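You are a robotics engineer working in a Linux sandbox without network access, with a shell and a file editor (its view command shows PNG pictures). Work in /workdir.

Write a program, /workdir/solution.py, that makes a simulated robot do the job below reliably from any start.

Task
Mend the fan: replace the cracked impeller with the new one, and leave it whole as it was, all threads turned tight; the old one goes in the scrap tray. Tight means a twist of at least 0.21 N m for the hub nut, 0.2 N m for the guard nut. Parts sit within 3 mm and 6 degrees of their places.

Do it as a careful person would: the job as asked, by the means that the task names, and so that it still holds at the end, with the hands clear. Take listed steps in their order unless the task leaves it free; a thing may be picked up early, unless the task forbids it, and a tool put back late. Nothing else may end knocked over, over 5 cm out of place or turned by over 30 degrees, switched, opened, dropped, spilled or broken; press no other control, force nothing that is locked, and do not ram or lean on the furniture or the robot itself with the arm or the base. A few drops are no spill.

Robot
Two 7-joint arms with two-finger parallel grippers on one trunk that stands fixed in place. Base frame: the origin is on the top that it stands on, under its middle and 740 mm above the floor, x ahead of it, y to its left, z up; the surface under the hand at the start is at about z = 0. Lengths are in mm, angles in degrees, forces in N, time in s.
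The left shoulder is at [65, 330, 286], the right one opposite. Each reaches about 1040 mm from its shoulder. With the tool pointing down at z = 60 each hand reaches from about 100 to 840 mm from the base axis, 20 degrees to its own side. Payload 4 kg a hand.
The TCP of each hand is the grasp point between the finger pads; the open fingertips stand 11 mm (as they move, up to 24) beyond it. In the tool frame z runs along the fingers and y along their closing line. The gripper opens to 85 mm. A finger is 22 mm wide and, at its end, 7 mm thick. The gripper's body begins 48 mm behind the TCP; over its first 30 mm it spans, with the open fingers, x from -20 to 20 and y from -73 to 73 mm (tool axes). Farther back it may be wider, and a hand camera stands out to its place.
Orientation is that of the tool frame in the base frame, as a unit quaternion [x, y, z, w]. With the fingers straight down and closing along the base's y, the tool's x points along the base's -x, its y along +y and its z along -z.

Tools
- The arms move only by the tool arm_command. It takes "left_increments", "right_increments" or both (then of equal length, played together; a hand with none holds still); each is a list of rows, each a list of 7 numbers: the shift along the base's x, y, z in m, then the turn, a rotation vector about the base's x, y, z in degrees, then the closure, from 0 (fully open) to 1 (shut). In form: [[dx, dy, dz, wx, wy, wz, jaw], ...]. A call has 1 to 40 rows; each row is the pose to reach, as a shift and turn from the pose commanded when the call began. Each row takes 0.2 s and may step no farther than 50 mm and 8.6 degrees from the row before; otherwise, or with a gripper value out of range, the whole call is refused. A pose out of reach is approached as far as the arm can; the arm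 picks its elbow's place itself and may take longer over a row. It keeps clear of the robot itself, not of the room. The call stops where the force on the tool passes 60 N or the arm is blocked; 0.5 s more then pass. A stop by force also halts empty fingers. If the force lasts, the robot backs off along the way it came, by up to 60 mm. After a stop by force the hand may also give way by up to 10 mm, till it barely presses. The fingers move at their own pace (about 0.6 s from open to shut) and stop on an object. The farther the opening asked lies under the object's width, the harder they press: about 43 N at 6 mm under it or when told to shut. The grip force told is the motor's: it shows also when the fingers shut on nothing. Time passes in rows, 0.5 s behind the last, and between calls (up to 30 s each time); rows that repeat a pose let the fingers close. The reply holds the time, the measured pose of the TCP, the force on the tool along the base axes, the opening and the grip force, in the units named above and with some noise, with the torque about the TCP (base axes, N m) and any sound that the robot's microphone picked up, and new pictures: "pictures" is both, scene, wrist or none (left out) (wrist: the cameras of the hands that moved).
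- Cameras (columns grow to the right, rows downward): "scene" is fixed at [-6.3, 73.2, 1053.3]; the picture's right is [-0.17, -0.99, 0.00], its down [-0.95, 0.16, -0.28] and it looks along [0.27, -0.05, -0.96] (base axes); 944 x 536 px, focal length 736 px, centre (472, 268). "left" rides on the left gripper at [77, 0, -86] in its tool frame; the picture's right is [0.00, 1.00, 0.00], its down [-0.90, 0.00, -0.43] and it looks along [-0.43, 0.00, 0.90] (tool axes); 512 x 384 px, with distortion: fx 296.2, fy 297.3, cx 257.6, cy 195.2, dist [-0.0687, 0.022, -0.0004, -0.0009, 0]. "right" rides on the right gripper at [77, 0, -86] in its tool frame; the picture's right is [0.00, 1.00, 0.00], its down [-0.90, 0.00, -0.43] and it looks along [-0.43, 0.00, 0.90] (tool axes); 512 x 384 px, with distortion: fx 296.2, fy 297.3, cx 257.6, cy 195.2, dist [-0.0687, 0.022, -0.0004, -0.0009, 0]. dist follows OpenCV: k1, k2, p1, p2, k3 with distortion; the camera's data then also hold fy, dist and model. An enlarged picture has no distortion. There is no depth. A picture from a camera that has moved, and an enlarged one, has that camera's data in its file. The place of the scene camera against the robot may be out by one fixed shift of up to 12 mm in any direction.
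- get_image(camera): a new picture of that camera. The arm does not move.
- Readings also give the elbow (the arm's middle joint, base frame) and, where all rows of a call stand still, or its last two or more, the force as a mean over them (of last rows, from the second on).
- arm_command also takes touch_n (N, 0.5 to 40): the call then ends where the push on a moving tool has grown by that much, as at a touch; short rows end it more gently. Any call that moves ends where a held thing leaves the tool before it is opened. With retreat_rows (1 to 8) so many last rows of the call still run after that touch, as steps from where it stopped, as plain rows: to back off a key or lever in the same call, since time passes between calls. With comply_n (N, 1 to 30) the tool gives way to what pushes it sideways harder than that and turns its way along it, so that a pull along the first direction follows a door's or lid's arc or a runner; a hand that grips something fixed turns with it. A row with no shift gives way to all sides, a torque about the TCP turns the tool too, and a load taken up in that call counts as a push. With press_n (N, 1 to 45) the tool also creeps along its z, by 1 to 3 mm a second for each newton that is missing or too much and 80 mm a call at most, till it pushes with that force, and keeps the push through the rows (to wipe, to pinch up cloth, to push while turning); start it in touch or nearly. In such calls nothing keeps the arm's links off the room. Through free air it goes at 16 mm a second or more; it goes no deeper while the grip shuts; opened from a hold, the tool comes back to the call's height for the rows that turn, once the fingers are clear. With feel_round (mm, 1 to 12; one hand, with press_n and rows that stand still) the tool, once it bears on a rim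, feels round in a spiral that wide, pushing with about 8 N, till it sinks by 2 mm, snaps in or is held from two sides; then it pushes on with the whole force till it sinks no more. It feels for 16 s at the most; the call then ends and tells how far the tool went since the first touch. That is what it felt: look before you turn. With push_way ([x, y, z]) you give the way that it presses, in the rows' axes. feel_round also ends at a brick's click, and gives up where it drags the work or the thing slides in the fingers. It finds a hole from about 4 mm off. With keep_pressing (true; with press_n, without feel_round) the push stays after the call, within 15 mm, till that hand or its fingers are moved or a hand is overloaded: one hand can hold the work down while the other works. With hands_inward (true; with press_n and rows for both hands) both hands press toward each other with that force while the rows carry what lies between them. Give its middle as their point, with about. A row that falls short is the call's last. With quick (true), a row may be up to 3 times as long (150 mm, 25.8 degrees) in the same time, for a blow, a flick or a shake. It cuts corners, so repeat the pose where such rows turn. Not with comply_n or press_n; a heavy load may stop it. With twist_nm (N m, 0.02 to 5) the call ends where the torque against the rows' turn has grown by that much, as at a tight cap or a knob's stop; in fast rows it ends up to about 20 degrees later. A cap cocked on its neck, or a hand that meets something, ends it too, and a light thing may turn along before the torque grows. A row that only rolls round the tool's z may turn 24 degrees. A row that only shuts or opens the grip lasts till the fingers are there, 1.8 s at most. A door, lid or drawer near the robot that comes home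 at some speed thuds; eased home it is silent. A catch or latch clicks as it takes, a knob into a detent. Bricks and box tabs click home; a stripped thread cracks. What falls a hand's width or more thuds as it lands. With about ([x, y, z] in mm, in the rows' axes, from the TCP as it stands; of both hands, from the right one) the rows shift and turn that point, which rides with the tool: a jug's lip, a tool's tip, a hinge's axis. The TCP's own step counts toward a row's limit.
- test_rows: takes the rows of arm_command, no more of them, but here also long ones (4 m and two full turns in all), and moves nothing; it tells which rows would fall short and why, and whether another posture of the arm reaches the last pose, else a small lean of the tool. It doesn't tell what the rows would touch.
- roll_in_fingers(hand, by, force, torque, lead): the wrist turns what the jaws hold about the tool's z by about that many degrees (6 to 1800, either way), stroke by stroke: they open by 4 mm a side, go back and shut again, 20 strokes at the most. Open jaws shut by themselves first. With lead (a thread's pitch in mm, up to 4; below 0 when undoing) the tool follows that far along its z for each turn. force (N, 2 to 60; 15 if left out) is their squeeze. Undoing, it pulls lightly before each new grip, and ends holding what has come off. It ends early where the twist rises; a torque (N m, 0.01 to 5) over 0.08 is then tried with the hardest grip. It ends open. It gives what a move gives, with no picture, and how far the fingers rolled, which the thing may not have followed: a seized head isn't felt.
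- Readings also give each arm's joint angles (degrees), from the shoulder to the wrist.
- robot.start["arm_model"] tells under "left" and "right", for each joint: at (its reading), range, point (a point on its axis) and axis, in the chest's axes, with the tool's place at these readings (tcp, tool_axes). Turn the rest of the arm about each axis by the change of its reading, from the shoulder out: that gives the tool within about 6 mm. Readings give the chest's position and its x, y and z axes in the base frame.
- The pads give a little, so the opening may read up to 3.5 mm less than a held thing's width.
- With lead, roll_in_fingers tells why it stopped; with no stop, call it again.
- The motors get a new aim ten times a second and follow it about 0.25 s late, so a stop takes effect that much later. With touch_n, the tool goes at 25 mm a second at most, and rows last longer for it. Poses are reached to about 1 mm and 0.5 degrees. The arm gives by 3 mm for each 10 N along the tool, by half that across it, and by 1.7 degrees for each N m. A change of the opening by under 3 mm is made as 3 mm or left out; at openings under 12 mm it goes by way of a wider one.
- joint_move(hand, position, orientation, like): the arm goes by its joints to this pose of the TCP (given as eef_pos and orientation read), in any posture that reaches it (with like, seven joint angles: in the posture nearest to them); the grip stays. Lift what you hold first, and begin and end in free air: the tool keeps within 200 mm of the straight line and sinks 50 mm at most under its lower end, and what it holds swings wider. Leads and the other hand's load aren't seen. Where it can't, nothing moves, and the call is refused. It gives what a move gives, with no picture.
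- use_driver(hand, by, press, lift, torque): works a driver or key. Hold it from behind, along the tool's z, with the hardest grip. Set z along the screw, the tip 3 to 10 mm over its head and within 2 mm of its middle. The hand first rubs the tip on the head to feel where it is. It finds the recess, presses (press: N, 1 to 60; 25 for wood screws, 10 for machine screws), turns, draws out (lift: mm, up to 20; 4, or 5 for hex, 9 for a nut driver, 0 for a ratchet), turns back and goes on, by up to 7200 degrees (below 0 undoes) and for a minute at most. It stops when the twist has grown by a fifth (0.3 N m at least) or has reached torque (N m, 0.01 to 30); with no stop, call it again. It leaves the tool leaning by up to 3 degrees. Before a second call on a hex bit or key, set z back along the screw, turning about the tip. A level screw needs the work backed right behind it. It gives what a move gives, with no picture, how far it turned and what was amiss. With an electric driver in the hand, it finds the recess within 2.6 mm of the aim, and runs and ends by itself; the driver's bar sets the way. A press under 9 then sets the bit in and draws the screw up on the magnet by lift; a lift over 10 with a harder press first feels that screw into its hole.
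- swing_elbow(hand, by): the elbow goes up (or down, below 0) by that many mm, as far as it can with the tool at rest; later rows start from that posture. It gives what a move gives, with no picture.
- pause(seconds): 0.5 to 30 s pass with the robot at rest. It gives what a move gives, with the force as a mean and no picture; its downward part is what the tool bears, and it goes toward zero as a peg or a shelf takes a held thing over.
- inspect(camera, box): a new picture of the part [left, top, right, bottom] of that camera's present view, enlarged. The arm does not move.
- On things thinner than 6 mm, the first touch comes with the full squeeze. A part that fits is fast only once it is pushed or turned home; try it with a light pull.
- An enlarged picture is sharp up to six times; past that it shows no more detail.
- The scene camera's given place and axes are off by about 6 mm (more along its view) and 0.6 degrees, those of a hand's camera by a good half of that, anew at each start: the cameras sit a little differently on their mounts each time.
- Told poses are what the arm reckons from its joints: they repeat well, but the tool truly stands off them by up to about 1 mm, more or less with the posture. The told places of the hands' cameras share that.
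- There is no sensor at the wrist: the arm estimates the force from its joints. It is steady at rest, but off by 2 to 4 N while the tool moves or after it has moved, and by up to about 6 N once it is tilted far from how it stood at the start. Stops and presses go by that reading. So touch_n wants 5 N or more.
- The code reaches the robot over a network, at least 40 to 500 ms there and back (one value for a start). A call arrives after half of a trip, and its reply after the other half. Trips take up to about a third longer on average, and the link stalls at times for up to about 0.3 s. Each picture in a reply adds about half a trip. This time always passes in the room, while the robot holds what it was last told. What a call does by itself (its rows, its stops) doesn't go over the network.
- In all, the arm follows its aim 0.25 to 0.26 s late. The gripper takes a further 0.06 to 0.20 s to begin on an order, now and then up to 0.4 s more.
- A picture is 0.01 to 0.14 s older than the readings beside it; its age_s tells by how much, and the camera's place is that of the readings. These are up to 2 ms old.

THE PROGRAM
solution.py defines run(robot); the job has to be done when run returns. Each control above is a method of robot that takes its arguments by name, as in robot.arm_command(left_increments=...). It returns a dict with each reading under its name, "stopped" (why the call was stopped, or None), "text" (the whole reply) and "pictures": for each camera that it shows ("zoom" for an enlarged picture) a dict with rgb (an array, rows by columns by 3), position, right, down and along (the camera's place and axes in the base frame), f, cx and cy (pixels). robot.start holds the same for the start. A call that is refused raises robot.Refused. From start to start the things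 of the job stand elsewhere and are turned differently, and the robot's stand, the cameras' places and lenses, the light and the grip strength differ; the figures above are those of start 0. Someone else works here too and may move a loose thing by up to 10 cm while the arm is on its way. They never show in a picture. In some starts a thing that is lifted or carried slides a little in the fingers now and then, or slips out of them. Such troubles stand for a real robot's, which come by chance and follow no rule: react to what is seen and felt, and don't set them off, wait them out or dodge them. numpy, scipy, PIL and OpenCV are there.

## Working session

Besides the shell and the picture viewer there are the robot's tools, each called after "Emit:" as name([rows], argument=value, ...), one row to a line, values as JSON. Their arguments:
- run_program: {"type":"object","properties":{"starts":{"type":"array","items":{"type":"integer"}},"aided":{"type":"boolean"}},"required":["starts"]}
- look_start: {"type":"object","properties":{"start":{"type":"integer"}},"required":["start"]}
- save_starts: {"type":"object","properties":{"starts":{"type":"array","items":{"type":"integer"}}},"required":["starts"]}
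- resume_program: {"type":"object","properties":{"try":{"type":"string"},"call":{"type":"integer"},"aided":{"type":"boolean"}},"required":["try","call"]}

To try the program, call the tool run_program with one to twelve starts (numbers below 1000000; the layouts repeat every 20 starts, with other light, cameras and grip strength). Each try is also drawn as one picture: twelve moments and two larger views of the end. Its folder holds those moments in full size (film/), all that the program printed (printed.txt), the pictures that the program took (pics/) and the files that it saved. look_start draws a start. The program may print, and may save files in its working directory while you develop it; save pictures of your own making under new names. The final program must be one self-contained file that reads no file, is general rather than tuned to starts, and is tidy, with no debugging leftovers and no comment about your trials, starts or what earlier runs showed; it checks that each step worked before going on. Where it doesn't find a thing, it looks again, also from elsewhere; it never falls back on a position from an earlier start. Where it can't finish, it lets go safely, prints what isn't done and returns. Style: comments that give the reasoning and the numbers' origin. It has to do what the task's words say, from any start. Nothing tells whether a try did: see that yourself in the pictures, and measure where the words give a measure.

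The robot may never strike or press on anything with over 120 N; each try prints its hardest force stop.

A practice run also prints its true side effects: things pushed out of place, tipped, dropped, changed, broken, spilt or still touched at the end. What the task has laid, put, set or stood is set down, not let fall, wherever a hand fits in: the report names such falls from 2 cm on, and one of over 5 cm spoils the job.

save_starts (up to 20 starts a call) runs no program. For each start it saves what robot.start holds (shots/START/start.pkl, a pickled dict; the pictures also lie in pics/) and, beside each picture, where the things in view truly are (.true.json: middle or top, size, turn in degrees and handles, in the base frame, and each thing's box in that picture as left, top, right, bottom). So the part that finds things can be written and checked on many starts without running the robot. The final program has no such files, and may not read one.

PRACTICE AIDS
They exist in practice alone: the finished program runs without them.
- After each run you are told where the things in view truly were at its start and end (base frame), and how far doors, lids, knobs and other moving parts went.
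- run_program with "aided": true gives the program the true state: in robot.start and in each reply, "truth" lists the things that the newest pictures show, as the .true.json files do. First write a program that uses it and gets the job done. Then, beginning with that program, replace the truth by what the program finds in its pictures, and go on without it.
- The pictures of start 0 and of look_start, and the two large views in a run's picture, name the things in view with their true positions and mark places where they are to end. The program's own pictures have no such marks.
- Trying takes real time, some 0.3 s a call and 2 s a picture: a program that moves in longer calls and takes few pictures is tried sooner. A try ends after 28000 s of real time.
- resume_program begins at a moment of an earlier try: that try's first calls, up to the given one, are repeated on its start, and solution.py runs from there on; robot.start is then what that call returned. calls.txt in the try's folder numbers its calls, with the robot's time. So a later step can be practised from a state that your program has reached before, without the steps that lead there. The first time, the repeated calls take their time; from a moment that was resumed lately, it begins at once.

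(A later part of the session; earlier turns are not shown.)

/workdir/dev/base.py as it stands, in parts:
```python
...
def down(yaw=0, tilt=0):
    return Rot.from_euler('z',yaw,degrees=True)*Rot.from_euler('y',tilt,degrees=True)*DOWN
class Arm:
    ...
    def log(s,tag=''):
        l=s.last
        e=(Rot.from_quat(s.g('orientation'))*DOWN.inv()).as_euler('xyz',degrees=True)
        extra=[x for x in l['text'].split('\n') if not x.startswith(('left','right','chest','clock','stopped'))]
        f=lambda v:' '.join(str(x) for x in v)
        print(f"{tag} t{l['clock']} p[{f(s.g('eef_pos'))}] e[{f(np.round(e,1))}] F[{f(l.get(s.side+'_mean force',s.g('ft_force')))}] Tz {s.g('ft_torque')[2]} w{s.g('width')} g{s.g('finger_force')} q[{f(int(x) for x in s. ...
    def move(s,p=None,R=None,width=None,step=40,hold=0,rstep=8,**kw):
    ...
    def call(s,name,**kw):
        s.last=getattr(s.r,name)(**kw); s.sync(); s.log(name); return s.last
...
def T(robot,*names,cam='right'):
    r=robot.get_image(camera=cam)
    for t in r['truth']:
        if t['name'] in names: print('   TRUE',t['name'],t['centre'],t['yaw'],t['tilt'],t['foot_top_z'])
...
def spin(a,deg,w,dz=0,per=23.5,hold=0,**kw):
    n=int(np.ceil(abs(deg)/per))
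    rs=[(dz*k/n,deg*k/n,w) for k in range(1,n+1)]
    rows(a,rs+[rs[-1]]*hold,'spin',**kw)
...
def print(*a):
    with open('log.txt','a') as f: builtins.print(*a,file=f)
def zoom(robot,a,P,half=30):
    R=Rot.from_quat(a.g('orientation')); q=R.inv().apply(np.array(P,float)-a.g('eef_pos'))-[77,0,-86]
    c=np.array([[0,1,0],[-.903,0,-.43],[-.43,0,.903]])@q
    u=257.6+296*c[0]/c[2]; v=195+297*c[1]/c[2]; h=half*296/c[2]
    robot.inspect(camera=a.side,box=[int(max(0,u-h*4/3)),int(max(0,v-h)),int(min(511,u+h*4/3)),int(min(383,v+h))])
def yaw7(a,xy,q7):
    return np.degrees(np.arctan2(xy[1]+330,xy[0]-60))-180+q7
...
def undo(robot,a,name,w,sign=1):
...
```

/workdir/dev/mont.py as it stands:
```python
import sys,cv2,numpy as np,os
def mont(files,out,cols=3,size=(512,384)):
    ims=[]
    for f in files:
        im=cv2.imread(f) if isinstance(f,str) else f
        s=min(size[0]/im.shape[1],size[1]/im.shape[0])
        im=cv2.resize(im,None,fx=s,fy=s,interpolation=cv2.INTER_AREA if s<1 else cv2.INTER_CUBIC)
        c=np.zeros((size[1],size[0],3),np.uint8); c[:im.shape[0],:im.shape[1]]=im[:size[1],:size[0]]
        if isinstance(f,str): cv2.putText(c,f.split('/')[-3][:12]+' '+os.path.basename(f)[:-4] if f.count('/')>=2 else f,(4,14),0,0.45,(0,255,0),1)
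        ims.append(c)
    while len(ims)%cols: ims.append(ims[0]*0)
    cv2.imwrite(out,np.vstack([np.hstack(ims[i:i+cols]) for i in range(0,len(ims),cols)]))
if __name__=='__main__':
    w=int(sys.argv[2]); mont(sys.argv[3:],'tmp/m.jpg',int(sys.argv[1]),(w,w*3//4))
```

```bash
cd /workdir; python3 dev/mont.py 3 512 runs/008_start2/pics/{004,006,009,089,094,174,175,185,190,194,195,196}*.png; head -22 runs/008*/log.txt | sed -E 's/ F\[.*q\[/ q[/'
```

```text
move t4.9 p[304.2 605.7 417.0] e[-0.1 -0.1 0.2] q[-93 47 -115 76 48 117 175]  
move t8.4 p[354.8 160.1 400.1] e[0.1 25.0 -61.2] q[23 37 -53 54 9 84 52]  
move t10.8 p[354.7 -19.7 399.7] e[-0.0 24.9 -73.4] q[-15 17 -60 83 -7 76 64]  
move t13.7 p[405.1 -320.5 399.7] e[-0.0 25.0 -118.4] q[-57 0 -36 95 -25 82 86]  
move t16.4 p[325.1 -119.7 250.0] e[0.1 0.1 -141.8] q[-84 -25 -97 107 -26 71 34]  
move t20.7 p[325.2 -119.8 180.0] e[-0.2 0.1 -21.6] q[-109 -18 -134 115 -16 52 142]  
spin t23.5 p[325.2 -119.8 179.9] e[-0.1 0.1 -122.1] q[-92 -28 -107 115 -31 59 58]  
move t25.1 p[325.0 -120.1 180.1] e[-0.1 0.1 -141.5] q[-90 -31 -102 115 -35 62 43]  
spin t27.9 p[325.1 -120.0 180.0] e[-0.2 0.0 118.2] q[-88 -52 -80 115 -51 81 -37]  
move t30.4 p[324.8 -119.8 180.2] e[-0.2 -0.1 68.5] q[-90 -61 -71 115 -56 92 -79]  
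move t32.2 p[325.1 -120.3 131.7] e[-0.3 0.0 68.5] q[-92 -65 -76 119 -62 88 -76]  
grip t33.3 p[324.0 -119.4 131.8] e[0.0 -0.2 68.7] q[-92 -65 -76 120 -62 88 -76]  
spin t38.5 p[324.5 -119.9 132.4] e[-0.2 -0.1 8.6] q[-124 -20 -153 120 -13 41 168]  
pull t39.6 p[324.5 -119.9 132.4] e[-0.2 -0.1 8.4] q[-124 -20 -153 120 -13 41 168]  
   TRUE guard nut [325.0, 80.0, 113.0] -90.0 0 [105.0, 121.0]
   TRUE guard nut [325.0, -120.0, 114.0] -153.0 0 [106.0, 122.0]
   TRUE cracked impeller [325.0, -22.0, 48.0] -90.0 0 [34.0, 62.0]
open t41.1 p[324.6 -119.6 133.5] e[-0.2 -0.1 8.4] q[-124 -20 -152 120 -13 41 168]  
spin t46.3 p[325.5 -120.3 133.1] e[-0.2 -0.0 68.1] q[-92 -66 -75 119 -62 89 -76]  
grip t47.5 p[324.0 -119.4 133.0] e[0.2 -0.1 68.4] q[-92 -65 -76 119 -62 89 -76]  
spin t52.7 p[324.7 -119.9 133.8] e[-0.2 0.0 8.7] q[-124 -20 -152 120 -13 41 169]  
pull t53.8 p[324.7 -119.9 133.8] e[-0.2 0.0 8.5] q[-123 -20 -152 120 -13 41 168]  
```

View /workdir/tmp/m.jpg

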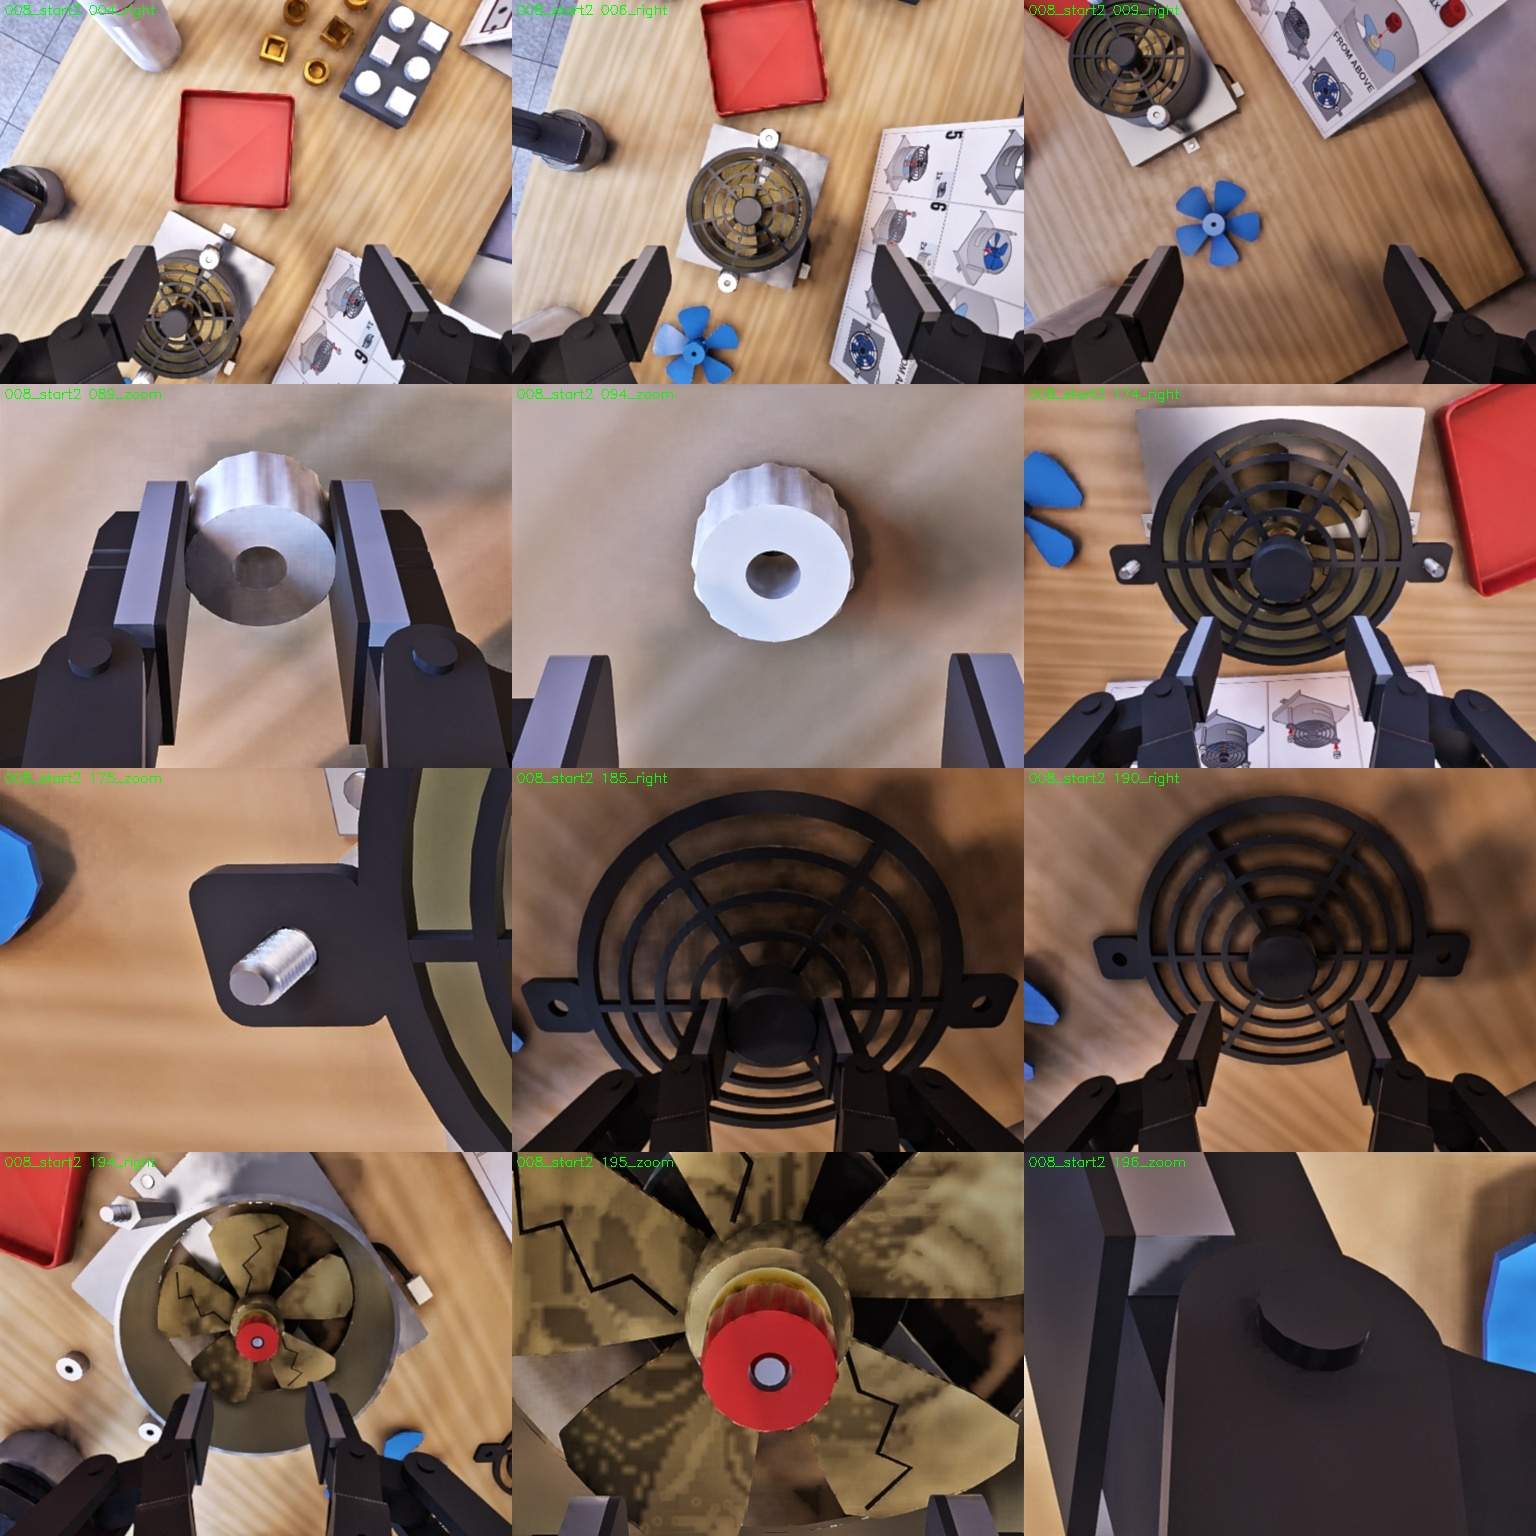

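```bash
cd /workdir; tail -2 runs/008_start2/calls.txt
cat >> dev/base.py <<'EOF'
def jm(a,p,q7):
    d=np.array(p[:2])-[60,-330]; r=np.hypot(*d); h=p[2]+309.5-286; L=np.hypot(r,h)
    q4=np.degrees(np.arccos((L*L-420.8**2-314.4**2)/(2*420.8*314.4)))
    q2=90-np.degrees(np.arctan2(h,r))-np.degrees(np.arcsin(314.4*np.sin(np.radians(q4))/L))
    like=[np.degrees(np.arctan2(d[1],d[0])),q2,0,q4,0,180-q2-q4,q7]
    R=down(yaw7(a,p,q7))
    a.call('joint_move',hand=a.side,position=[float(x) for x in p],orientation=[float(x) for x in R.as_quat()],like=[float(x) for x in like])
    a.p=np.array(p,float); a.R=R
def put2(robot,a,xy,z,top,w,name,hi=170):
    a.move([*a.p[:2],a.p[2]+60],step=5,touch_n=15)
    a.move([*a.p[:2],hi])
    jm(a,[*xy,hi],0)
    a.move([*xy,z+25],hold=1)
    T(robot,name); zoom(robot,a,[*xy,top+25])
    a.move([*xy,z-4],step=3,touch_n=6)
    a.move(width=w+15,hold=1)
    a.move([*xy,z+50],hold=1)
    T(robot,name); zoom(robot,a,[*xy,top])
    a.move([*xy,hi])
EOF
cat > dev/p8.py <<'EOF'
def run(robot):
    a=Arm(robot,'right'); a.jaw=1
    X,Y=325,-20
    a.move(width=42)
    a.move([X,Y,230])
    jm(a,[X,Y,230],0)
    a.move([X,Y,99],hold=1)
    spin(a,-150,42,per=14)
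    undo(robot,a,'hub nut',28)
    put2(robot,a,(200,-150),26,15,28,'hub nut')
    jm(a,[X,Y,170],0); a.move([X,Y,140],hold=1); robot.get_image(camera='right'); zoom(robot,a,[X,Y,72],30)
    a.move([X,Y,88],step=5,touch_n=8)
    a.move(width=0,hold=1)
    put2(robot,a,(450,-230),25,10,28,'clamp collar')
    jm(a,[X,Y,170],0); a.move([X,Y,140],width=54,hold=1); robot.get_image(camera='right'); zoom(robot,a,[X,Y,62],40)
    a.move([X,Y,60],step=4,touch_n=6)
    a.move(a.p+[0,0,3])
    a.move(width=0,hold=1)
    T(robot,'cracked impeller')
    put2(robot,a,(272,234),a.p[2]-30,32,42,'cracked impeller')
    jm(a,[X,Y,170],0); a.move([X,Y,140],width=54,hold=1); robot.get_image(camera='right'); zoom(robot,a,[X,Y,62],40)
    a.move([X,Y,170]); jm(a,[301,-285,170],0); a.move([301,-285,100],hold=1);  T(robot,'new impeller'); zoom(robot,a,[301,-285,20],40)
EOF
cat dev/base.py dev/p8.py > solution.py
```

```text
167 335.3 s arm_command
168 335.5 s get_image
```

Emit:
resume_program(try="008_start2", call=167, aided=true)

```text
start 2: the program ran to its end; ended at 544 s after 105 calls; force stops 0; side effects: none; picture: runs/009_start2/film.png
truly, at the start (base frame, mm): new impeller middle [301.0, -285.0, 14.0], turned -35.0 degrees; clamp collar middle [325.0, -20.0, 67.0], turned -90.0 degrees; fan guard middle [325.0, -20.0, 111.0], turned -90.0 degrees; hub nut middle [325.0, -20.0, 79.0], turned -90.0 degrees; guard nut middle [325.0, 80.0, 113.0], turned -90.0 degrees; guard nut middle [325.0, -120.0, 113.0], turned -90.0 degrees; cracked impeller middle [325.0, -22.0, 48.0], turned -90.0 degrees; freezer fan leaflet middle [614.0, -32.0, 133.0], turned -86.0 degrees; scrap tray middle [272.0, 234.0, 14.0], turned -65.0 degrees; round punch middle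 [414.0, 433.0, 21.0], turned -90.0 degrees; square punch middle [476.0, 433.0, 21.0], turned -90.0 degrees; round mould middle [330.0, 418.0, 10.0], turned -78.0 degrees
truly, at the end (base frame, mm): new impeller middle [301.0, -285.0, 14.0], turned -35.0 degrees; clamp collar middle [450.0, -230.0, 5.0], turned -125.0 degrees; fan guard middle [492.0, -409.0, 11.0], turned 139.0 degrees; hub nut middle [201.0, -149.0, 8.0], turned 67.0 degrees; guard nut middle [150.0, 51.0, 8.0], turned 88.0 degrees; guard nut middle [150.0, -50.0, 8.0], turned 87.0 degrees; cracked impeller middle [273.0, 231.0, 18.0], turned -69.0 degrees; fan scrap top [272.0, 234.0, 4.0], turned -65.0 degrees; freezer fan leaflet middle [614.0, -32.0, 133.0], turned -86.0 degrees; round punch middle [414.0, 557.0, 21.0], turned -90.0 degrees; square punch middle [414.0, 495.0, 21.0], turned -90.0 degrees; square mould middle [330.0, 495.0, 10.0], turned -99.0 degrees; square punch middle [476.0, 557.0, 21.0], turned -90.0 degrees; round punch middle [476.0, 495.0, 21.0], turned -90.0 degrees; round punch middle [414.0, 433.0, 21.0], turned -90.0 degrees
```

```bash
cd /workdir; grep -v -E "^(open|grip|pull)" runs/009*/log.txt | grep -v -E "^spin.* w3[5-9]" | grep -E "TRUE|stop|strokes|joint|^spin.* g[3-6]" | awk '!s[$0]++' | cut -c1-140; ls runs/009*/pics/*.png | xargs -n1 basename | tr '\n' ' '
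```

```text
joint_move t345.6 p[324.8 -19.6 230.1] e[0.0 0.1 -130.5] F[2.4 0.5 0.1] Tz 0.02 w42.2 g0.1 q[47 18 -3 99 1 62 0]  
spin t356.6 p[324.6 -19.7 99.9] e[0.1 -0.2 19.8] F[1.3 1.0 0.4] Tz 0.09 w27.1 g40.4 q[20 37 -43 110 35 46 117]  
   TRUE hub nut [325.0, -20.0, 81.0] -89.0 0 [73.0, 88.0]
   TRUE cracked impeller [325.0, -22.0, 48.0] -90.0 0 [34.0, 62.0]
spin t370.7 p[324.8 -19.7 101.1] e[0.1 -0.2 19.5] F[2.3 0.0 1.4] Tz -0.07 w27.1 g39.7 q[20 37 -43 109 34 46 117]  
   TRUE hub nut [325.0, -20.0, 82.0] -149.0 0 [74.0, 89.0]
spin t384.7 p[324.7 -19.5 102.3] e[0.1 -0.1 19.5] F[3.4 1.3 0.8] Tz -0.02 w27.1 g40.3 q[20 36 -42 109 34 46 117]  
spin t398.4 p[324.6 -19.5 102.9] e[-0.1 -0.1 19.5] F[2.1 -1.4 1.5] Tz 0.04 w27.1 g39.8 q[20 36 -42 109 33 46 118]  
spin t412.1 p[324.4 -19.8 104.1] e[-0.1 -0.1 19.5] F[2.9 -0.7 0.9] Tz 0.0 w27.1 g39.7 q[20 36 -42 109 33 47 117]  
spin t425.9 p[324.6 -19.7 105.0] e[-0.2 0.2 19.3] F[0.9 2.4 1.9] Tz 0.06 w27.1 g39.8 q[20 36 -42 109 32 47 118]  
spin t439.4 p[324.7 -19.5 105.9] e[-0.2 0.0 19.8] F[1.1 1.5 1.4] Tz 0.18 w27.1 g39.7 q[20 36 -42 109 33 47 118]  
spin t453.0 p[324.9 -19.8 106.9] e[-0.0 -0.1 19.7] F[3.2 0.2 1.2] Tz -0.08 w27.1 g39.9 q[20 36 -43 109 33 47 118]  
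strokes 8
   TRUE hub nut [325.0, -20.0, 90.0] -147.0 0 [83.0, 98.0]
joint_move t465.5 p[200.0 -149.6 169.6] e[0.1 -0.1 -127.8] F[0.5 2.0 0.7] Tz 0.11 w27.1 g40.3 q[41 1 -10 134 0 43 0]  
   TRUE hub nut [201.0, -150.0, 34.0] 67.0 0 [26.0, 41.0]
move t472.5 p[200.6 -149.0 25.1] e[0.1 0.1 -127.8] F[4.3 1.3 0.4] Tz 0.05 w27.1 g40.2 q[4 73 -86 145 83 74 -96] stopped in row 10 (right han
   TRUE hub nut [201.0, -149.0, 8.0] 67.0 0 [0.0, 15.0]
joint_move t484.3 p[325.5 -19.7 170.2] e[0.2 -0.1 -130.5] F[1.1 0.9 2.0] Tz -0.08 w43.2 g0.0 q[48 22 -1 105 0 51 0]  
joint_move t496.9 p[450.3 -229.8 169.7] e[0.2 0.1 -165.6] F[0.5 1.5 0.9] Tz 0.07 w27.7 g39.5 q[14 21 0 106 0 51 0]  
   TRUE clamp collar [450.0, -230.0, 29.0] -125.0 0 [23.0, 34.0]
move t501.6 p[450.4 -229.6 26.0] e[0.2 0.1 -165.5] F[1.9 -0.7 3.2] Tz 0.0 w27.1 g39.7 q[14 38 0 115 0 26 0] stopped in row 10 (right hand): 
   TRUE clamp collar [450.0, -230.0, 5.0] -125.0 0 [0.0, 10.0]
joint_move t508.4 p[324.6 -19.3 169.9] e[0.2 -0.2 -130.5] F[2.4 0.8 0.9] Tz 0.03 w43.2 g0.0 q[48 22 -1 105 0 51 0]  
move t514.6 p[325.1 -19.3 71.0] e[0.0 -0.3 -130.5] F[2.4 3.2 2.0] Tz 0.07 w54.5 g0.2 q[48 33 -1 112 1 35 -1] stopped in row 20 (right hand):
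   TRUE cracked impeller [326.0, -22.0, 48.0] -90.0 0 [34.0, 62.0]
joint_move t524.8 p[271.8 234.3 169.5] e[0.0 -0.2 -110.6] F[2.5 2.5 0.7] Tz 0.15 w37.3 g39.5 q[68 46 -1 61 1 72 0]  
   TRUE cracked impeller [273.0, 231.0, 42.0] -70.0 0 [28.0, 56.0]
move t529.6 p[272.1 233.8 44.9] e[0.1 -0.2 -110.5] F[1.6 0.9 1.7] Tz 0.02 w37.3 g39.7 q[68 54 -1 69 1 56 0] stopped in row 10 (right hand): 
   TRUE cracked impeller [273.0, 231.0, 18.0] -69.0 0 [4.0, 32.0]
joint_move t536.7 p[325.2 -20.3 170.1] e[-0.1 0.2 -130.3] F[1.3 2.2 0.9] Tz 0.17 w57.1 g0.1 q[48 22 -1 105 0 51 0]  
joint_move t541.7 p[300.8 -285.7 170.5] e[-0.2 0.1 -169.4] F[1.4 2.6 0.1] Tz 0.1 w54.5 g0.1 q[11 3 1 132 0 43 1]  
   TRUE new impeller [301.0, -285.0, 14.0] -35.0 0 [0.0, 28.0]
213_right.png 220_right.png 255_right.png 260_right.png 261_zoom.png 265_right.png 267_zoom.png 271_right.png 272_zoom.png 279_right.png 280_zoom.png 285_right.png 286_zoom.png 290_right.png 291_zoom.png 295_right.png 300_right.png 301_zoom.png 306_right.png 307_zoom.png 311_right.png 312_zoom.png 316_right.png 317_zoom.png 
```

```bash
cd /workdir; python3 dev/mont.py 4 440 runs/009_start2/pics/{261,267,272,280,286,290,291,300,301,311,312,317}*.png; grep -B3 -A1 "^joint" runs/009*/log.txt | head -5 | cut -c1-150
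```

```text
move t336.8 p[324.2 -20.3 99.3] e[0.5 0.1 139.5] F[3.08 1.33 1.78] Tz 0.16 w42.2 g0.0 q[-86 -65 -89 109 -65 82 -26]  
move t338.4 p[325.9 -20.5 230.5] e[-0.0 0.1 139.5] F[0.6 1.8 1.7] Tz -0.17 w42.2 g0.1 q[-83 -54 -80 98 -52 93 -34]  
joint_move t345.6 p[324.8 -19.6 230.1] e[0.0 0.1 -130.5] F[2.4 0.5 0.1] Tz 0.02 w42.2 g0.1 q[47 18 -3 99 1 62 0]  
move t347.2 p[325.0 -20.4 99.0] e[0.0 0.1 -130.5] F[2.8 0.8 0.3] Tz 0.21 w42.2 g0.1 q[48 29 -1 111 0 39 0]  
--
```

View /workdir/tmp/m.jpg

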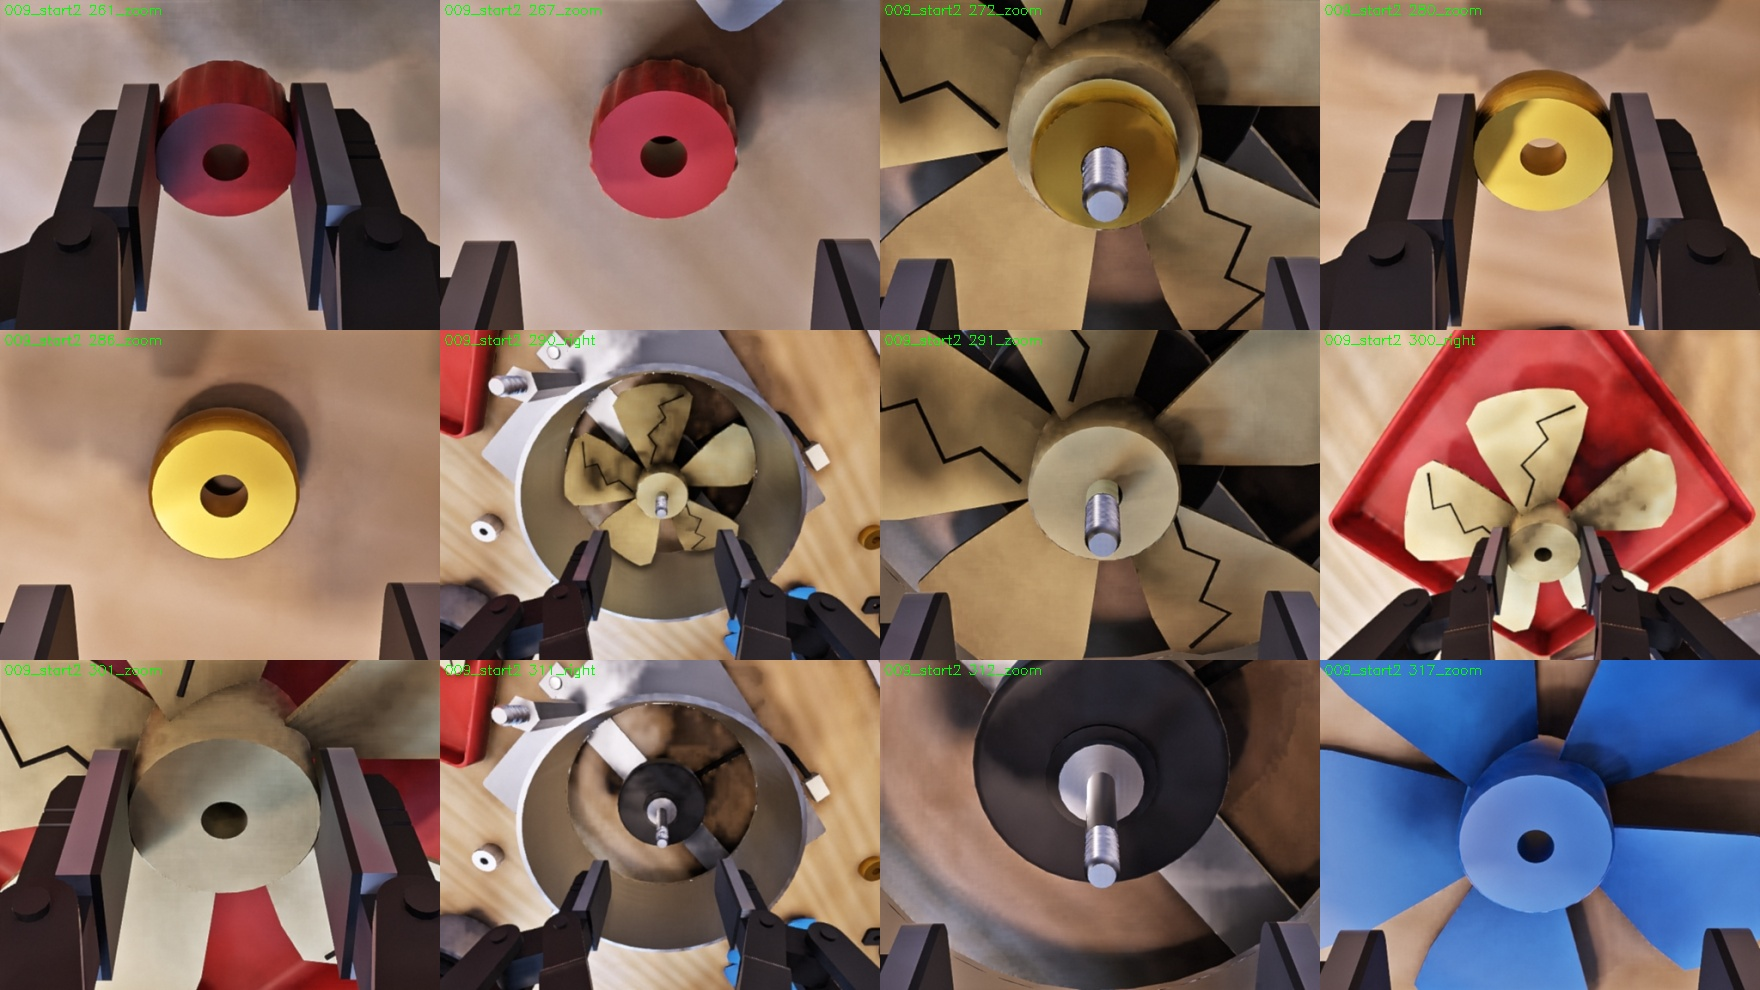

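```bash
cd /workdir; mkdir -p src; cat > src/20_camera.py <<'EOF'
# ---------------------------------------------------------------- cameras

class View:
    """A picture with its camera's place. `mount` corrects the told place: a shift (mm) and a
    turn (degrees), both in the camera's own axes."""

    def __init__(self, picture, mount=np.zeros(6)):
        self.picture = picture
        self.rgb = np.ascontiguousarray(picture["rgb"], dtype=np.uint8)
        told = Rot.from_matrix(np.column_stack([picture[k] for k in ("right", "down", "along")]))
        self.origin = np.asarray(picture["position"], float) + told.apply(mount[:3])
        self.axes = (told * Rot.from_rotvec(mount[3:], degrees=True)).as_matrix()
        self.focal = np.array([picture["f"], picture.get("fy", picture["f"])], float)
        self.centre = np.array([picture["cx"], picture["cy"]], float)
        self.dist = np.asarray(picture.get("dist", np.zeros(5)), float)
        self.size = np.array(self.rgb.shape[1::-1])

    def project(self, points):
        """Pixels of points; those behind or far beside the camera land outside the picture."""
        q = (np.asarray(points, float) - self.origin) @ self.axes
        depth = np.maximum(q[..., 2], 1e-3)
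        x, y = q[..., 0] / depth, q[..., 1] / depth
        r2 = x * x + y * y
        k1, k2, p1, p2, k3 = self.dist
        s2 = np.minimum(r2, 2.0)
        gain = 1 + s2 * (k1 + s2 * (k2 + s2 * k3))
        bent = np.stack([x * gain + 2 * p1 * x * y + p2 * (r2 + 2 * x * x),
                         y * gain + p1 * (r2 + 2 * y * y) + 2 * p2 * x * y], -1)
        return np.where((r2 < 2.0)[..., None], bent * self.focal + self.centre, -1e4)

    def sees(self, points, border=0):
        px = self.project(points)
        return ((px >= border) & (px <= self.size - 1 - border)).all(-1)

    def sample(self, points, image=None):
        """The picture's values at a 2-D array of points."""
        px = self.project(points).astype(np.float32)
        return cv2.remap(self.rgb if image is None else image, px[..., 0], px[..., 1],
                         cv2.INTER_LINEAR, borderMode=cv2.BORDER_REPLICATE)

    def pixel_size(self, point):
        """How many mm a pixel covers at that point."""
        return max(float((np.asarray(point) - self.origin) @ self.axes[:, 2]), 1.0) / self.focal[0]

    def tones(self, point, blur):
        """The picture blurred by `blur` mm at that point, on a log scale, so that an edge counts
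        the same in shadow as in light."""
        sigma = max(blur / self.pixel_size(point), 0.6)
        return np.log(cv2.GaussianBlur(self.rgb.astype(np.float32), (0, 0), sigma) + 25)

    def at_height(self, point, z):
        """The point at height z on the same line of sight."""
        ray = np.asarray(point, float) - self.origin
        return self.origin + ray * (z - self.origin[2]) / ray[2]


class Patch:
    """A level square of points, `step` mm apart: columns run along x, rows along y."""

    def __init__(self, middle, half, step):
        n = int(round(half / step))
        offsets = np.arange(-n, n + 1) * step
        x, y = np.meshgrid(middle[0] + offsets, middle[1] + offsets)
        self.step = step
        self.points = np.stack([x, y, np.full_like(x, middle[2], dtype=float)], -1)

    def distance(self, xy):
        return np.hypot(self.points[..., 0] - xy[0], self.points[..., 1] - xy[1])

    def peak(self, score):
        at = np.unravel_index(np.argmax(score), score.shape)
        return self.points[at].copy(), float(score[at])

    def read(self, values, xy, outside):
        """Values of the cells under the given places."""
        cell = np.rint((np.asarray(xy)[..., :2] - self.points[0, 0, :2]) / self.step).astype(int)
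        inside = ((cell >= 0) & (cell < len(values))).all(-1)
        cell = np.clip(cell, 0, len(values) - 1)
        return np.where(inside, values[cell[..., 1], cell[..., 0]], outside)


# ---------------------------------------------------------------- finding outlines

def edge_field(view, patch, floor=0.012):
    """Edge directions on a patch as complex numbers of twice the angle: near 1 in size at any clear
    edge, whatever its colours, and near 0 where the change per cell is under `floor`."""
    middle = patch.points[len(patch.points) // 2, len(patch.points) // 2]
    image = view.sample(patch.points, view.tones(middle, 0.8 * patch.step))
    slope = (cv2.Sobel(image, cv2.CV_32F, 1, 0) + 1j * cv2.Sobel(image, cv2.CV_32F, 0, 1)) / 8
    field = (slope ** 2).sum(-1) / ((np.abs(slope) ** 2).sum(-1) + floor ** 2)
    return field * view.sees(patch.points, 2)


def circle(radius, middle=0j, count=72):
    """An outline: its points and their outward normals, as complex numbers."""
    normals = np.exp(2j * np.pi * (np.arange(count) + 0.5) / count)
    return middle + radius * normals, normals


def joined(*outlines):
    return tuple(np.concatenate(part) for part in zip(*outlines))


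def outline_score(field, step, outline, turn=0.0):
    """How well the edges follow the outline if its middle is at each cell: 1 at best, 0 by chance."""
    points, normals = (part * np.exp(1j * np.radians(turn)) for part in outline)
    n = int(np.abs(points).max() / step) + 2
    kernel = np.zeros((2 * n + 1, 2 * n + 1), np.complex64)
    cells = (np.rint(points.imag / step).astype(int) + n, np.rint(points.real / step).astype(int) + n)
    np.add.at(kernel, cells, normals ** 2 / len(points))
    return sum(cv2.filter2D(np.ascontiguousarray(f, np.float32), -1, np.ascontiguousarray(k),
                            borderType=cv2.BORDER_CONSTANT)
               for f, k in ((field.real, kernel.real), (field.imag, kernel.imag)))


Fit = namedtuple("Fit", "middle turn scale share")


def fit_outline(view, outline, middle, turn=0.0, reach=1.0):
    """Slide, turn and scale a level outline onto the sharpest edges within `reach` mm of it.
    `share` is the part of the outline that ends up on an edge."""
    fine = max(0.12, 0.5 * view.pixel_size(middle))
    tones = view.tones(middle, fine)
    place, scale = complex(middle[0], middle[1]), 1.0
    for span in (max(reach, 4 * fine), max(0.6 * reach, 4 * fine), 4 * fine):
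        arms, normals = (part * np.exp(1j * np.radians(turn)) for part in outline)
        across = np.linspace(-span, span, 41)
        probe = (place + scale * arms)[:, None] + normals[:, None] * across
        probe = np.stack([probe.real, probe.imag, np.full(probe.shape, middle[2], float)], -1)
        slope = ndimage.gaussian_filter1d(view.sample(probe, tones), 0.7 * fine / (across[1] - across[0]),
                                          axis=1, order=1, mode="nearest")
        slope = np.linalg.norm(slope, axis=-1) * fine / (across[1] - across[0])
        best = slope.argmax(1)
        offset = across[best]
        trust = np.minimum(slope.max(1) / 0.012, 1) * view.sees(probe[:, 20], 2)
        effect = np.column_stack([normals.real, normals.imag, (arms / normals).real, (1j * arms / normals).real])
        change = np.zeros(4)
        for spread in np.geomspace(span, fine, 6):
            weight = trust / (1 + ((offset - effect @ change) / spread) ** 2) ** 2
            change = np.linalg.solve(effect.T * weight @ effect + 1e-3 * np.eye(4), effect.T * weight @ offset)
        place += complex(change[0], change[1])
        scale += change[2]
        turn += np.degrees(change[3])
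    share = float(np.mean(trust * (np.abs(offset - effect @ change) < 1.5 * fine)))
    return Fit(np.array([place.real, place.imag, middle[2]]), turn, scale, share)
EOF
cat > src/00_head.py <<'EOF'
from collections import namedtuple

import cv2
import numpy as np
from scipy import ndimage
from scipy.optimize import least_squares
from scipy.spatial.transform import Rotation as Rot

EOF
cat > dev/lib.py <<'EOF'
import glob,json,pickle,sys,os
sys.path.insert(0,'/workdir/dev')
for _f in sorted(glob.glob('/workdir/src/*.py')): exec(compile(open(_f).read(),_f,'exec'))
from mont import mont
def pic(path):
    path=glob.glob(path if path.endswith('.png') else path+'*.png')[0]
    d=json.load(open(path[:-4]+'.json')); d['rgb']=cv2.imread(path)[...,::-1].copy(); return d
def rp(run,n): return pic(glob.glob(f'/workdir/runs/{run:03d}_*')[0]+f'/pics/{n:03d}_')
np.set_printoptions(precision=2,suppress=True,linewidth=160)
EOF
cat > dev/t1.py <<'EOF'
from lib import *
def ring(v,P,radii,half=8):
    pa=Patch(P,half+max(radii)+2,0.3); f=edge_field(v,pa); o=joined(*[circle(r) for r in radii])
    s=outline_score(f,pa.step,o)*(pa.distance(P)<half); c,sc=pa.peak(s)
    return fit_outline(v,o,c),sc
for ids in ([14,18,23,98,102,107],[15,19,24,99,103,108]):
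    obs=[]
    for k,n in enumerate(ids):
        v=View(rp(8,n)); P=[325,-120 if k<3 else 80,121]
        f,sc=ring(v,P,(12.5,4.4))
        print(n,f.middle,round(f.scale,3),round(f.share,2),round(sc,2),[round(fit_outline(v,circle(r),f.middle).scale*r,2) for r in (12.5,4.4)])
        obs.append((v.picture,v.project(f.middle),k//3))
    def res(x):
        return np.concatenate([(View(p,x[:6]).project([*x[6+2*k:8+2*k],121])-px)*View(p).pixel_size([*x[6+2*k:8+2*k],121])/0.2 for p,px,k in obs]+[x[:3]/4,x[3:6]/0.4])
    r=least_squares(res,[0]*6+[325,-120,325,80]); print(r.x, r.fun[:12]*0.2)
m=r.x[:6]
for run,n,P,radii in [(8,94,(150,-50,16),(12.5,4.4)),(8,195,(325,-20,87),(13.5,4.4)),(9,267,(201,-149,15),(13.5,4.4)),(9,286,(450,-230,10),(13.5,4.5)),(9,291,(325,-20,62),(18.5,4.5)),(9,317,(301,-285,28),(18.5,4.5)),(8,176,(325,-20,122),(19,)),(8,89,(150,-49,41),(12.5,4.4))]:
    v=View(rp(run,n),m); f,sc=ring(v,P,radii)
    print(run,n,f.middle,round(f.scale,3),round(f.share,2),round(sc,2),[round(fit_outline(v,circle(r),f.middle).scale*r,2) for r in radii])
for run,n,P in [(8,175,(325,-120,116)),(9,312,(325,-20,85)),(9,272,(325,-20,85))]:
    v=View(rp(run,n),m); f,sc=ring(v,P,(3,),4); print(f,sc,[v.at_height(f.middle,P[2]+d) for d in (-2,2)])
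v=View(rp(8,190),m); pa=Patch([492,-409,5],125,0.3); im=v.sample(pa.points)
M=cv2.getRotationMatrix2D((417,417),139,1); im=cv2.warpAffine(im,M,im.shape[:2]); cv2.imwrite('tmp/a.jpg',np.clip(im[...,::-1]*1.8,0,255)[100:735])
EOF
cd dev; sed -i "s#'tmp/a.jpg'#'/workdir/tmp/a.jpg'#" t1.py; python3 t1.py
```

```text
14 [ 323.34 -118.46  121.  ] 0.963 0.65 0.89 [np.float64(12.17), np.float64(3.91)]
18 [ 326.34 -119.72  121.  ] 0.967 0.71 0.89 [np.float64(12.14), np.float64(3.91)]
23 [ 322.46 -120.68  121.  ] 0.98 0.58 0.89 [np.float64(12.31), np.float64(3.83)]
98 [322.34  81.3  121.  ] 0.96 0.71 0.88 [np.float64(12.09), np.float64(3.92)]
102 [326.09  80.69 121.  ] 0.985 0.67 0.93 [np.float64(12.34), np.float64(3.94)]
107 [322.43  78.4  121.  ] 0.988 0.53 0.87 [np.float64(12.45), np.float64(3.67)]
[  -1.17    1.27   -0.24   -0.05   -0.04   -0.01  324.26 -119.88  323.92   79.96] [ 0.3  -0.19  0.11  0.11 -0.12 -0.17  0.01  0.05 -0.15  0.16 -0.15  0.04]
15 [ 323.3  -118.32  121.  ] 0.962 0.9 0.85 [np.float64(12.06), np.float64(4.21)]
19 [ 326.48 -120.05  121.  ] 0.962 0.86 0.86 [np.float64(12.06), np.float64(4.21)]
24 [ 322.03 -120.57  121.  ] 0.963 0.9 0.85 [np.float64(12.09), np.float64(4.21)]
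99 [322.44  81.52 121.  ] 0.961 0.94 0.84 [np.float64(12.04), np.float64(4.21)]
103 [326.2   80.62 121.  ] 0.963 0.85 0.86 [np.float64(12.09), np.float64(4.2)]
108 [322.36  78.42 121.  ] 0.966 0.82 0.89 [np.float64(12.11), np.float64(4.1)]
[  -1.38    1.24   -0.37   -0.05   -0.04   -0.01  324.14 -119.95  323.98   79.98] [ 0.29 -0.17 -0.03  0.16 -0.25 -0.21  0.04  0.03 -0.01  0.13 -0.04  0.06]
8 94 [149.82 -49.99  16.  ] 0.97 0.91 0.87 [np.float64(12.15), np.float64(4.22)]
8 195 [323.91 -19.98  87.  ] 0.97 0.82 0.79 [np.float64(13.13), np.float64(4.24)]
9 267 [ 200.81 -148.07   15.  ] 0.966 0.94 0.9 [np.float64(13.05), np.float64(4.21)]
9 286 [ 449.77 -229.48   10.  ] 0.969 0.99 0.98 [np.float64(13.1), np.float64(4.31)]
9 291 [324.93 -19.94  62.  ] 0.977 0.8 0.61 [np.float64(18.06), np.float64(4.35)]
9 317 [ 299.11 -283.17   28.  ] 0.977 0.88 0.95 [np.float64(18.12), np.float64(4.29)]
8 176 [323.34 -20.47 122.  ] 1.026 0.94 0.8 [np.float64(19.49)]
8 89 [148.84 -49.4   41.  ] 0.956 0.85 0.6 [np.float64(11.96), np.float64(4.2)]
Fit(middle=array([ 326.57, -121.81,  116.  ]), turn=np.float64(1.932846974100064e-12), scale=np.float64(1.033221773911692), share=0.8055555555555556) 0.7816987037658691 [array([ 327.5 , -123.02,  114.  ]), array([ 325.64, -120.61,  118.  ])]
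Fit(middle=array([323.83, -20.52,  85.  ]), turn=np.float64(-8.644903284141472e-13), scale=np.float64(1.0246048205428553), share=0.8888888888888888) 0.9071019887924194 [array([323.12, -21.36,  83.  ]), array([324.55, -19.67,  87.  ])]
Fit(middle=array([324.08, -20.55,  85.  ]), turn=np.float64(1.3789189046609549e-12), scale=np.float64(1.0277015455046286), share=0.9305555555555556) 0.9705302715301514 [array([323.36, -21.4 ,  83.  ]), array([324.8, -19.7,  87. ])][ WARN:0@1.237] global loadsave.cpp:1063 imwrite_ Unsupported depth image for selected encoder is fallbacked to CV_8U.
```

View /workdir/tmp/a.jpg

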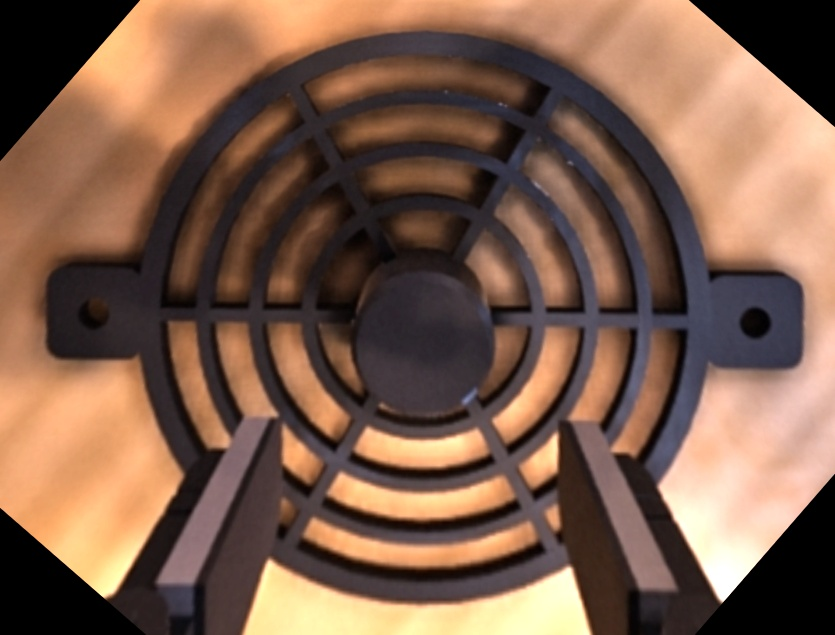

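```bash
cd /workdir/dev; cat > t2.py <<'EOF'
from lib import *
m=np.array([-1.38,1.24,-0.37,-0.05,-0.04,-0.01])
def grid(v,P,half,step,turn=0,gain=1,g=10):
    pa=Patch([0,0,0],half,step); q=(pa.points[...,0]+1j*pa.points[...,1])*np.exp(1j*np.radians(turn))
    im=v.sample(np.stack([q.real+P[0],q.imag+P[1],q.real*0+P[2]],-1))[...,::-1]
    im=np.clip(im*float(gain),0,255).astype(np.uint8).copy(); n=len(im)//2
    for x in range(-int(half)//g*g,int(half)+1,g):
        for y in range(-int(half)//g*g,int(half)+1,g): cv2.circle(im,(int(round(n+x/step)),int(round(n+y/step))),2 if x%50==0 and y%50==0 else 1,(0,255,0),-1)
    return im
if __name__=='__main__':
  v=View(rp(8,174),m)
  for name,angs in (('far',[-40,-30,-20,20,30,40,10,-10]),('near',[170,190,160,200,140,220])):
    r=np.arange(22,95,0.1); A=np.radians(angs)[:,None]
    P=np.stack([324+r*np.cos(A),-20+r*np.sin(A),105+0*r*A],-1); s=v.sample(P,v.tones([324,-20,105],0.2))
    g=np.linalg.norm(ndimage.gaussian_filter1d(s,3,axis=1,order=1),axis=-1).mean(0)
    print(name,[round(float(r[i]),1) for i in range(1,len(r)-1) if g[i]>g[i-1] and g[i]>=g[i+1] and g[i]>0.012], v.origin)
  mont([grid(View(rp(3,6)),[194,-154,9],85,0.25),grid(View(rp(9,316),m),[299.1,-283.2,9],85,0.25,123),grid(View(rp(2,8)),[325,80,20],150,0.44),grid(View(rp(2,9)),[325,80,105],120,0.353)],'/workdir/tmp/a.jpg',2,(681,681))
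  print(View(rp(3,6)).origin,View(rp(9,316)).origin,View(rp(2,8)).origin)
EOF
python3 t2.py
```

```text
far [27.0, 30.1, 31.2, 32.2, 36.3, 45.4, 52.1, 60.6, 68.3, 75.2, 85.2] [248.36 -20.28 285.17]
near [22.9, 24.8, 28.6, 30.2, 32.8, 36.3, 37.9, 44.1, 48.1, 52.2, 53.6, 64.2, 68.0, 69.6, 72.0, 73.6, 77.9, 79.1, 85.8, 93.7] [248.36 -20.28 285.17]
[ 158.1 -153.2  209.8] [ 377.5 -271.5  185.1] [305.1  80.3 369.6]
```

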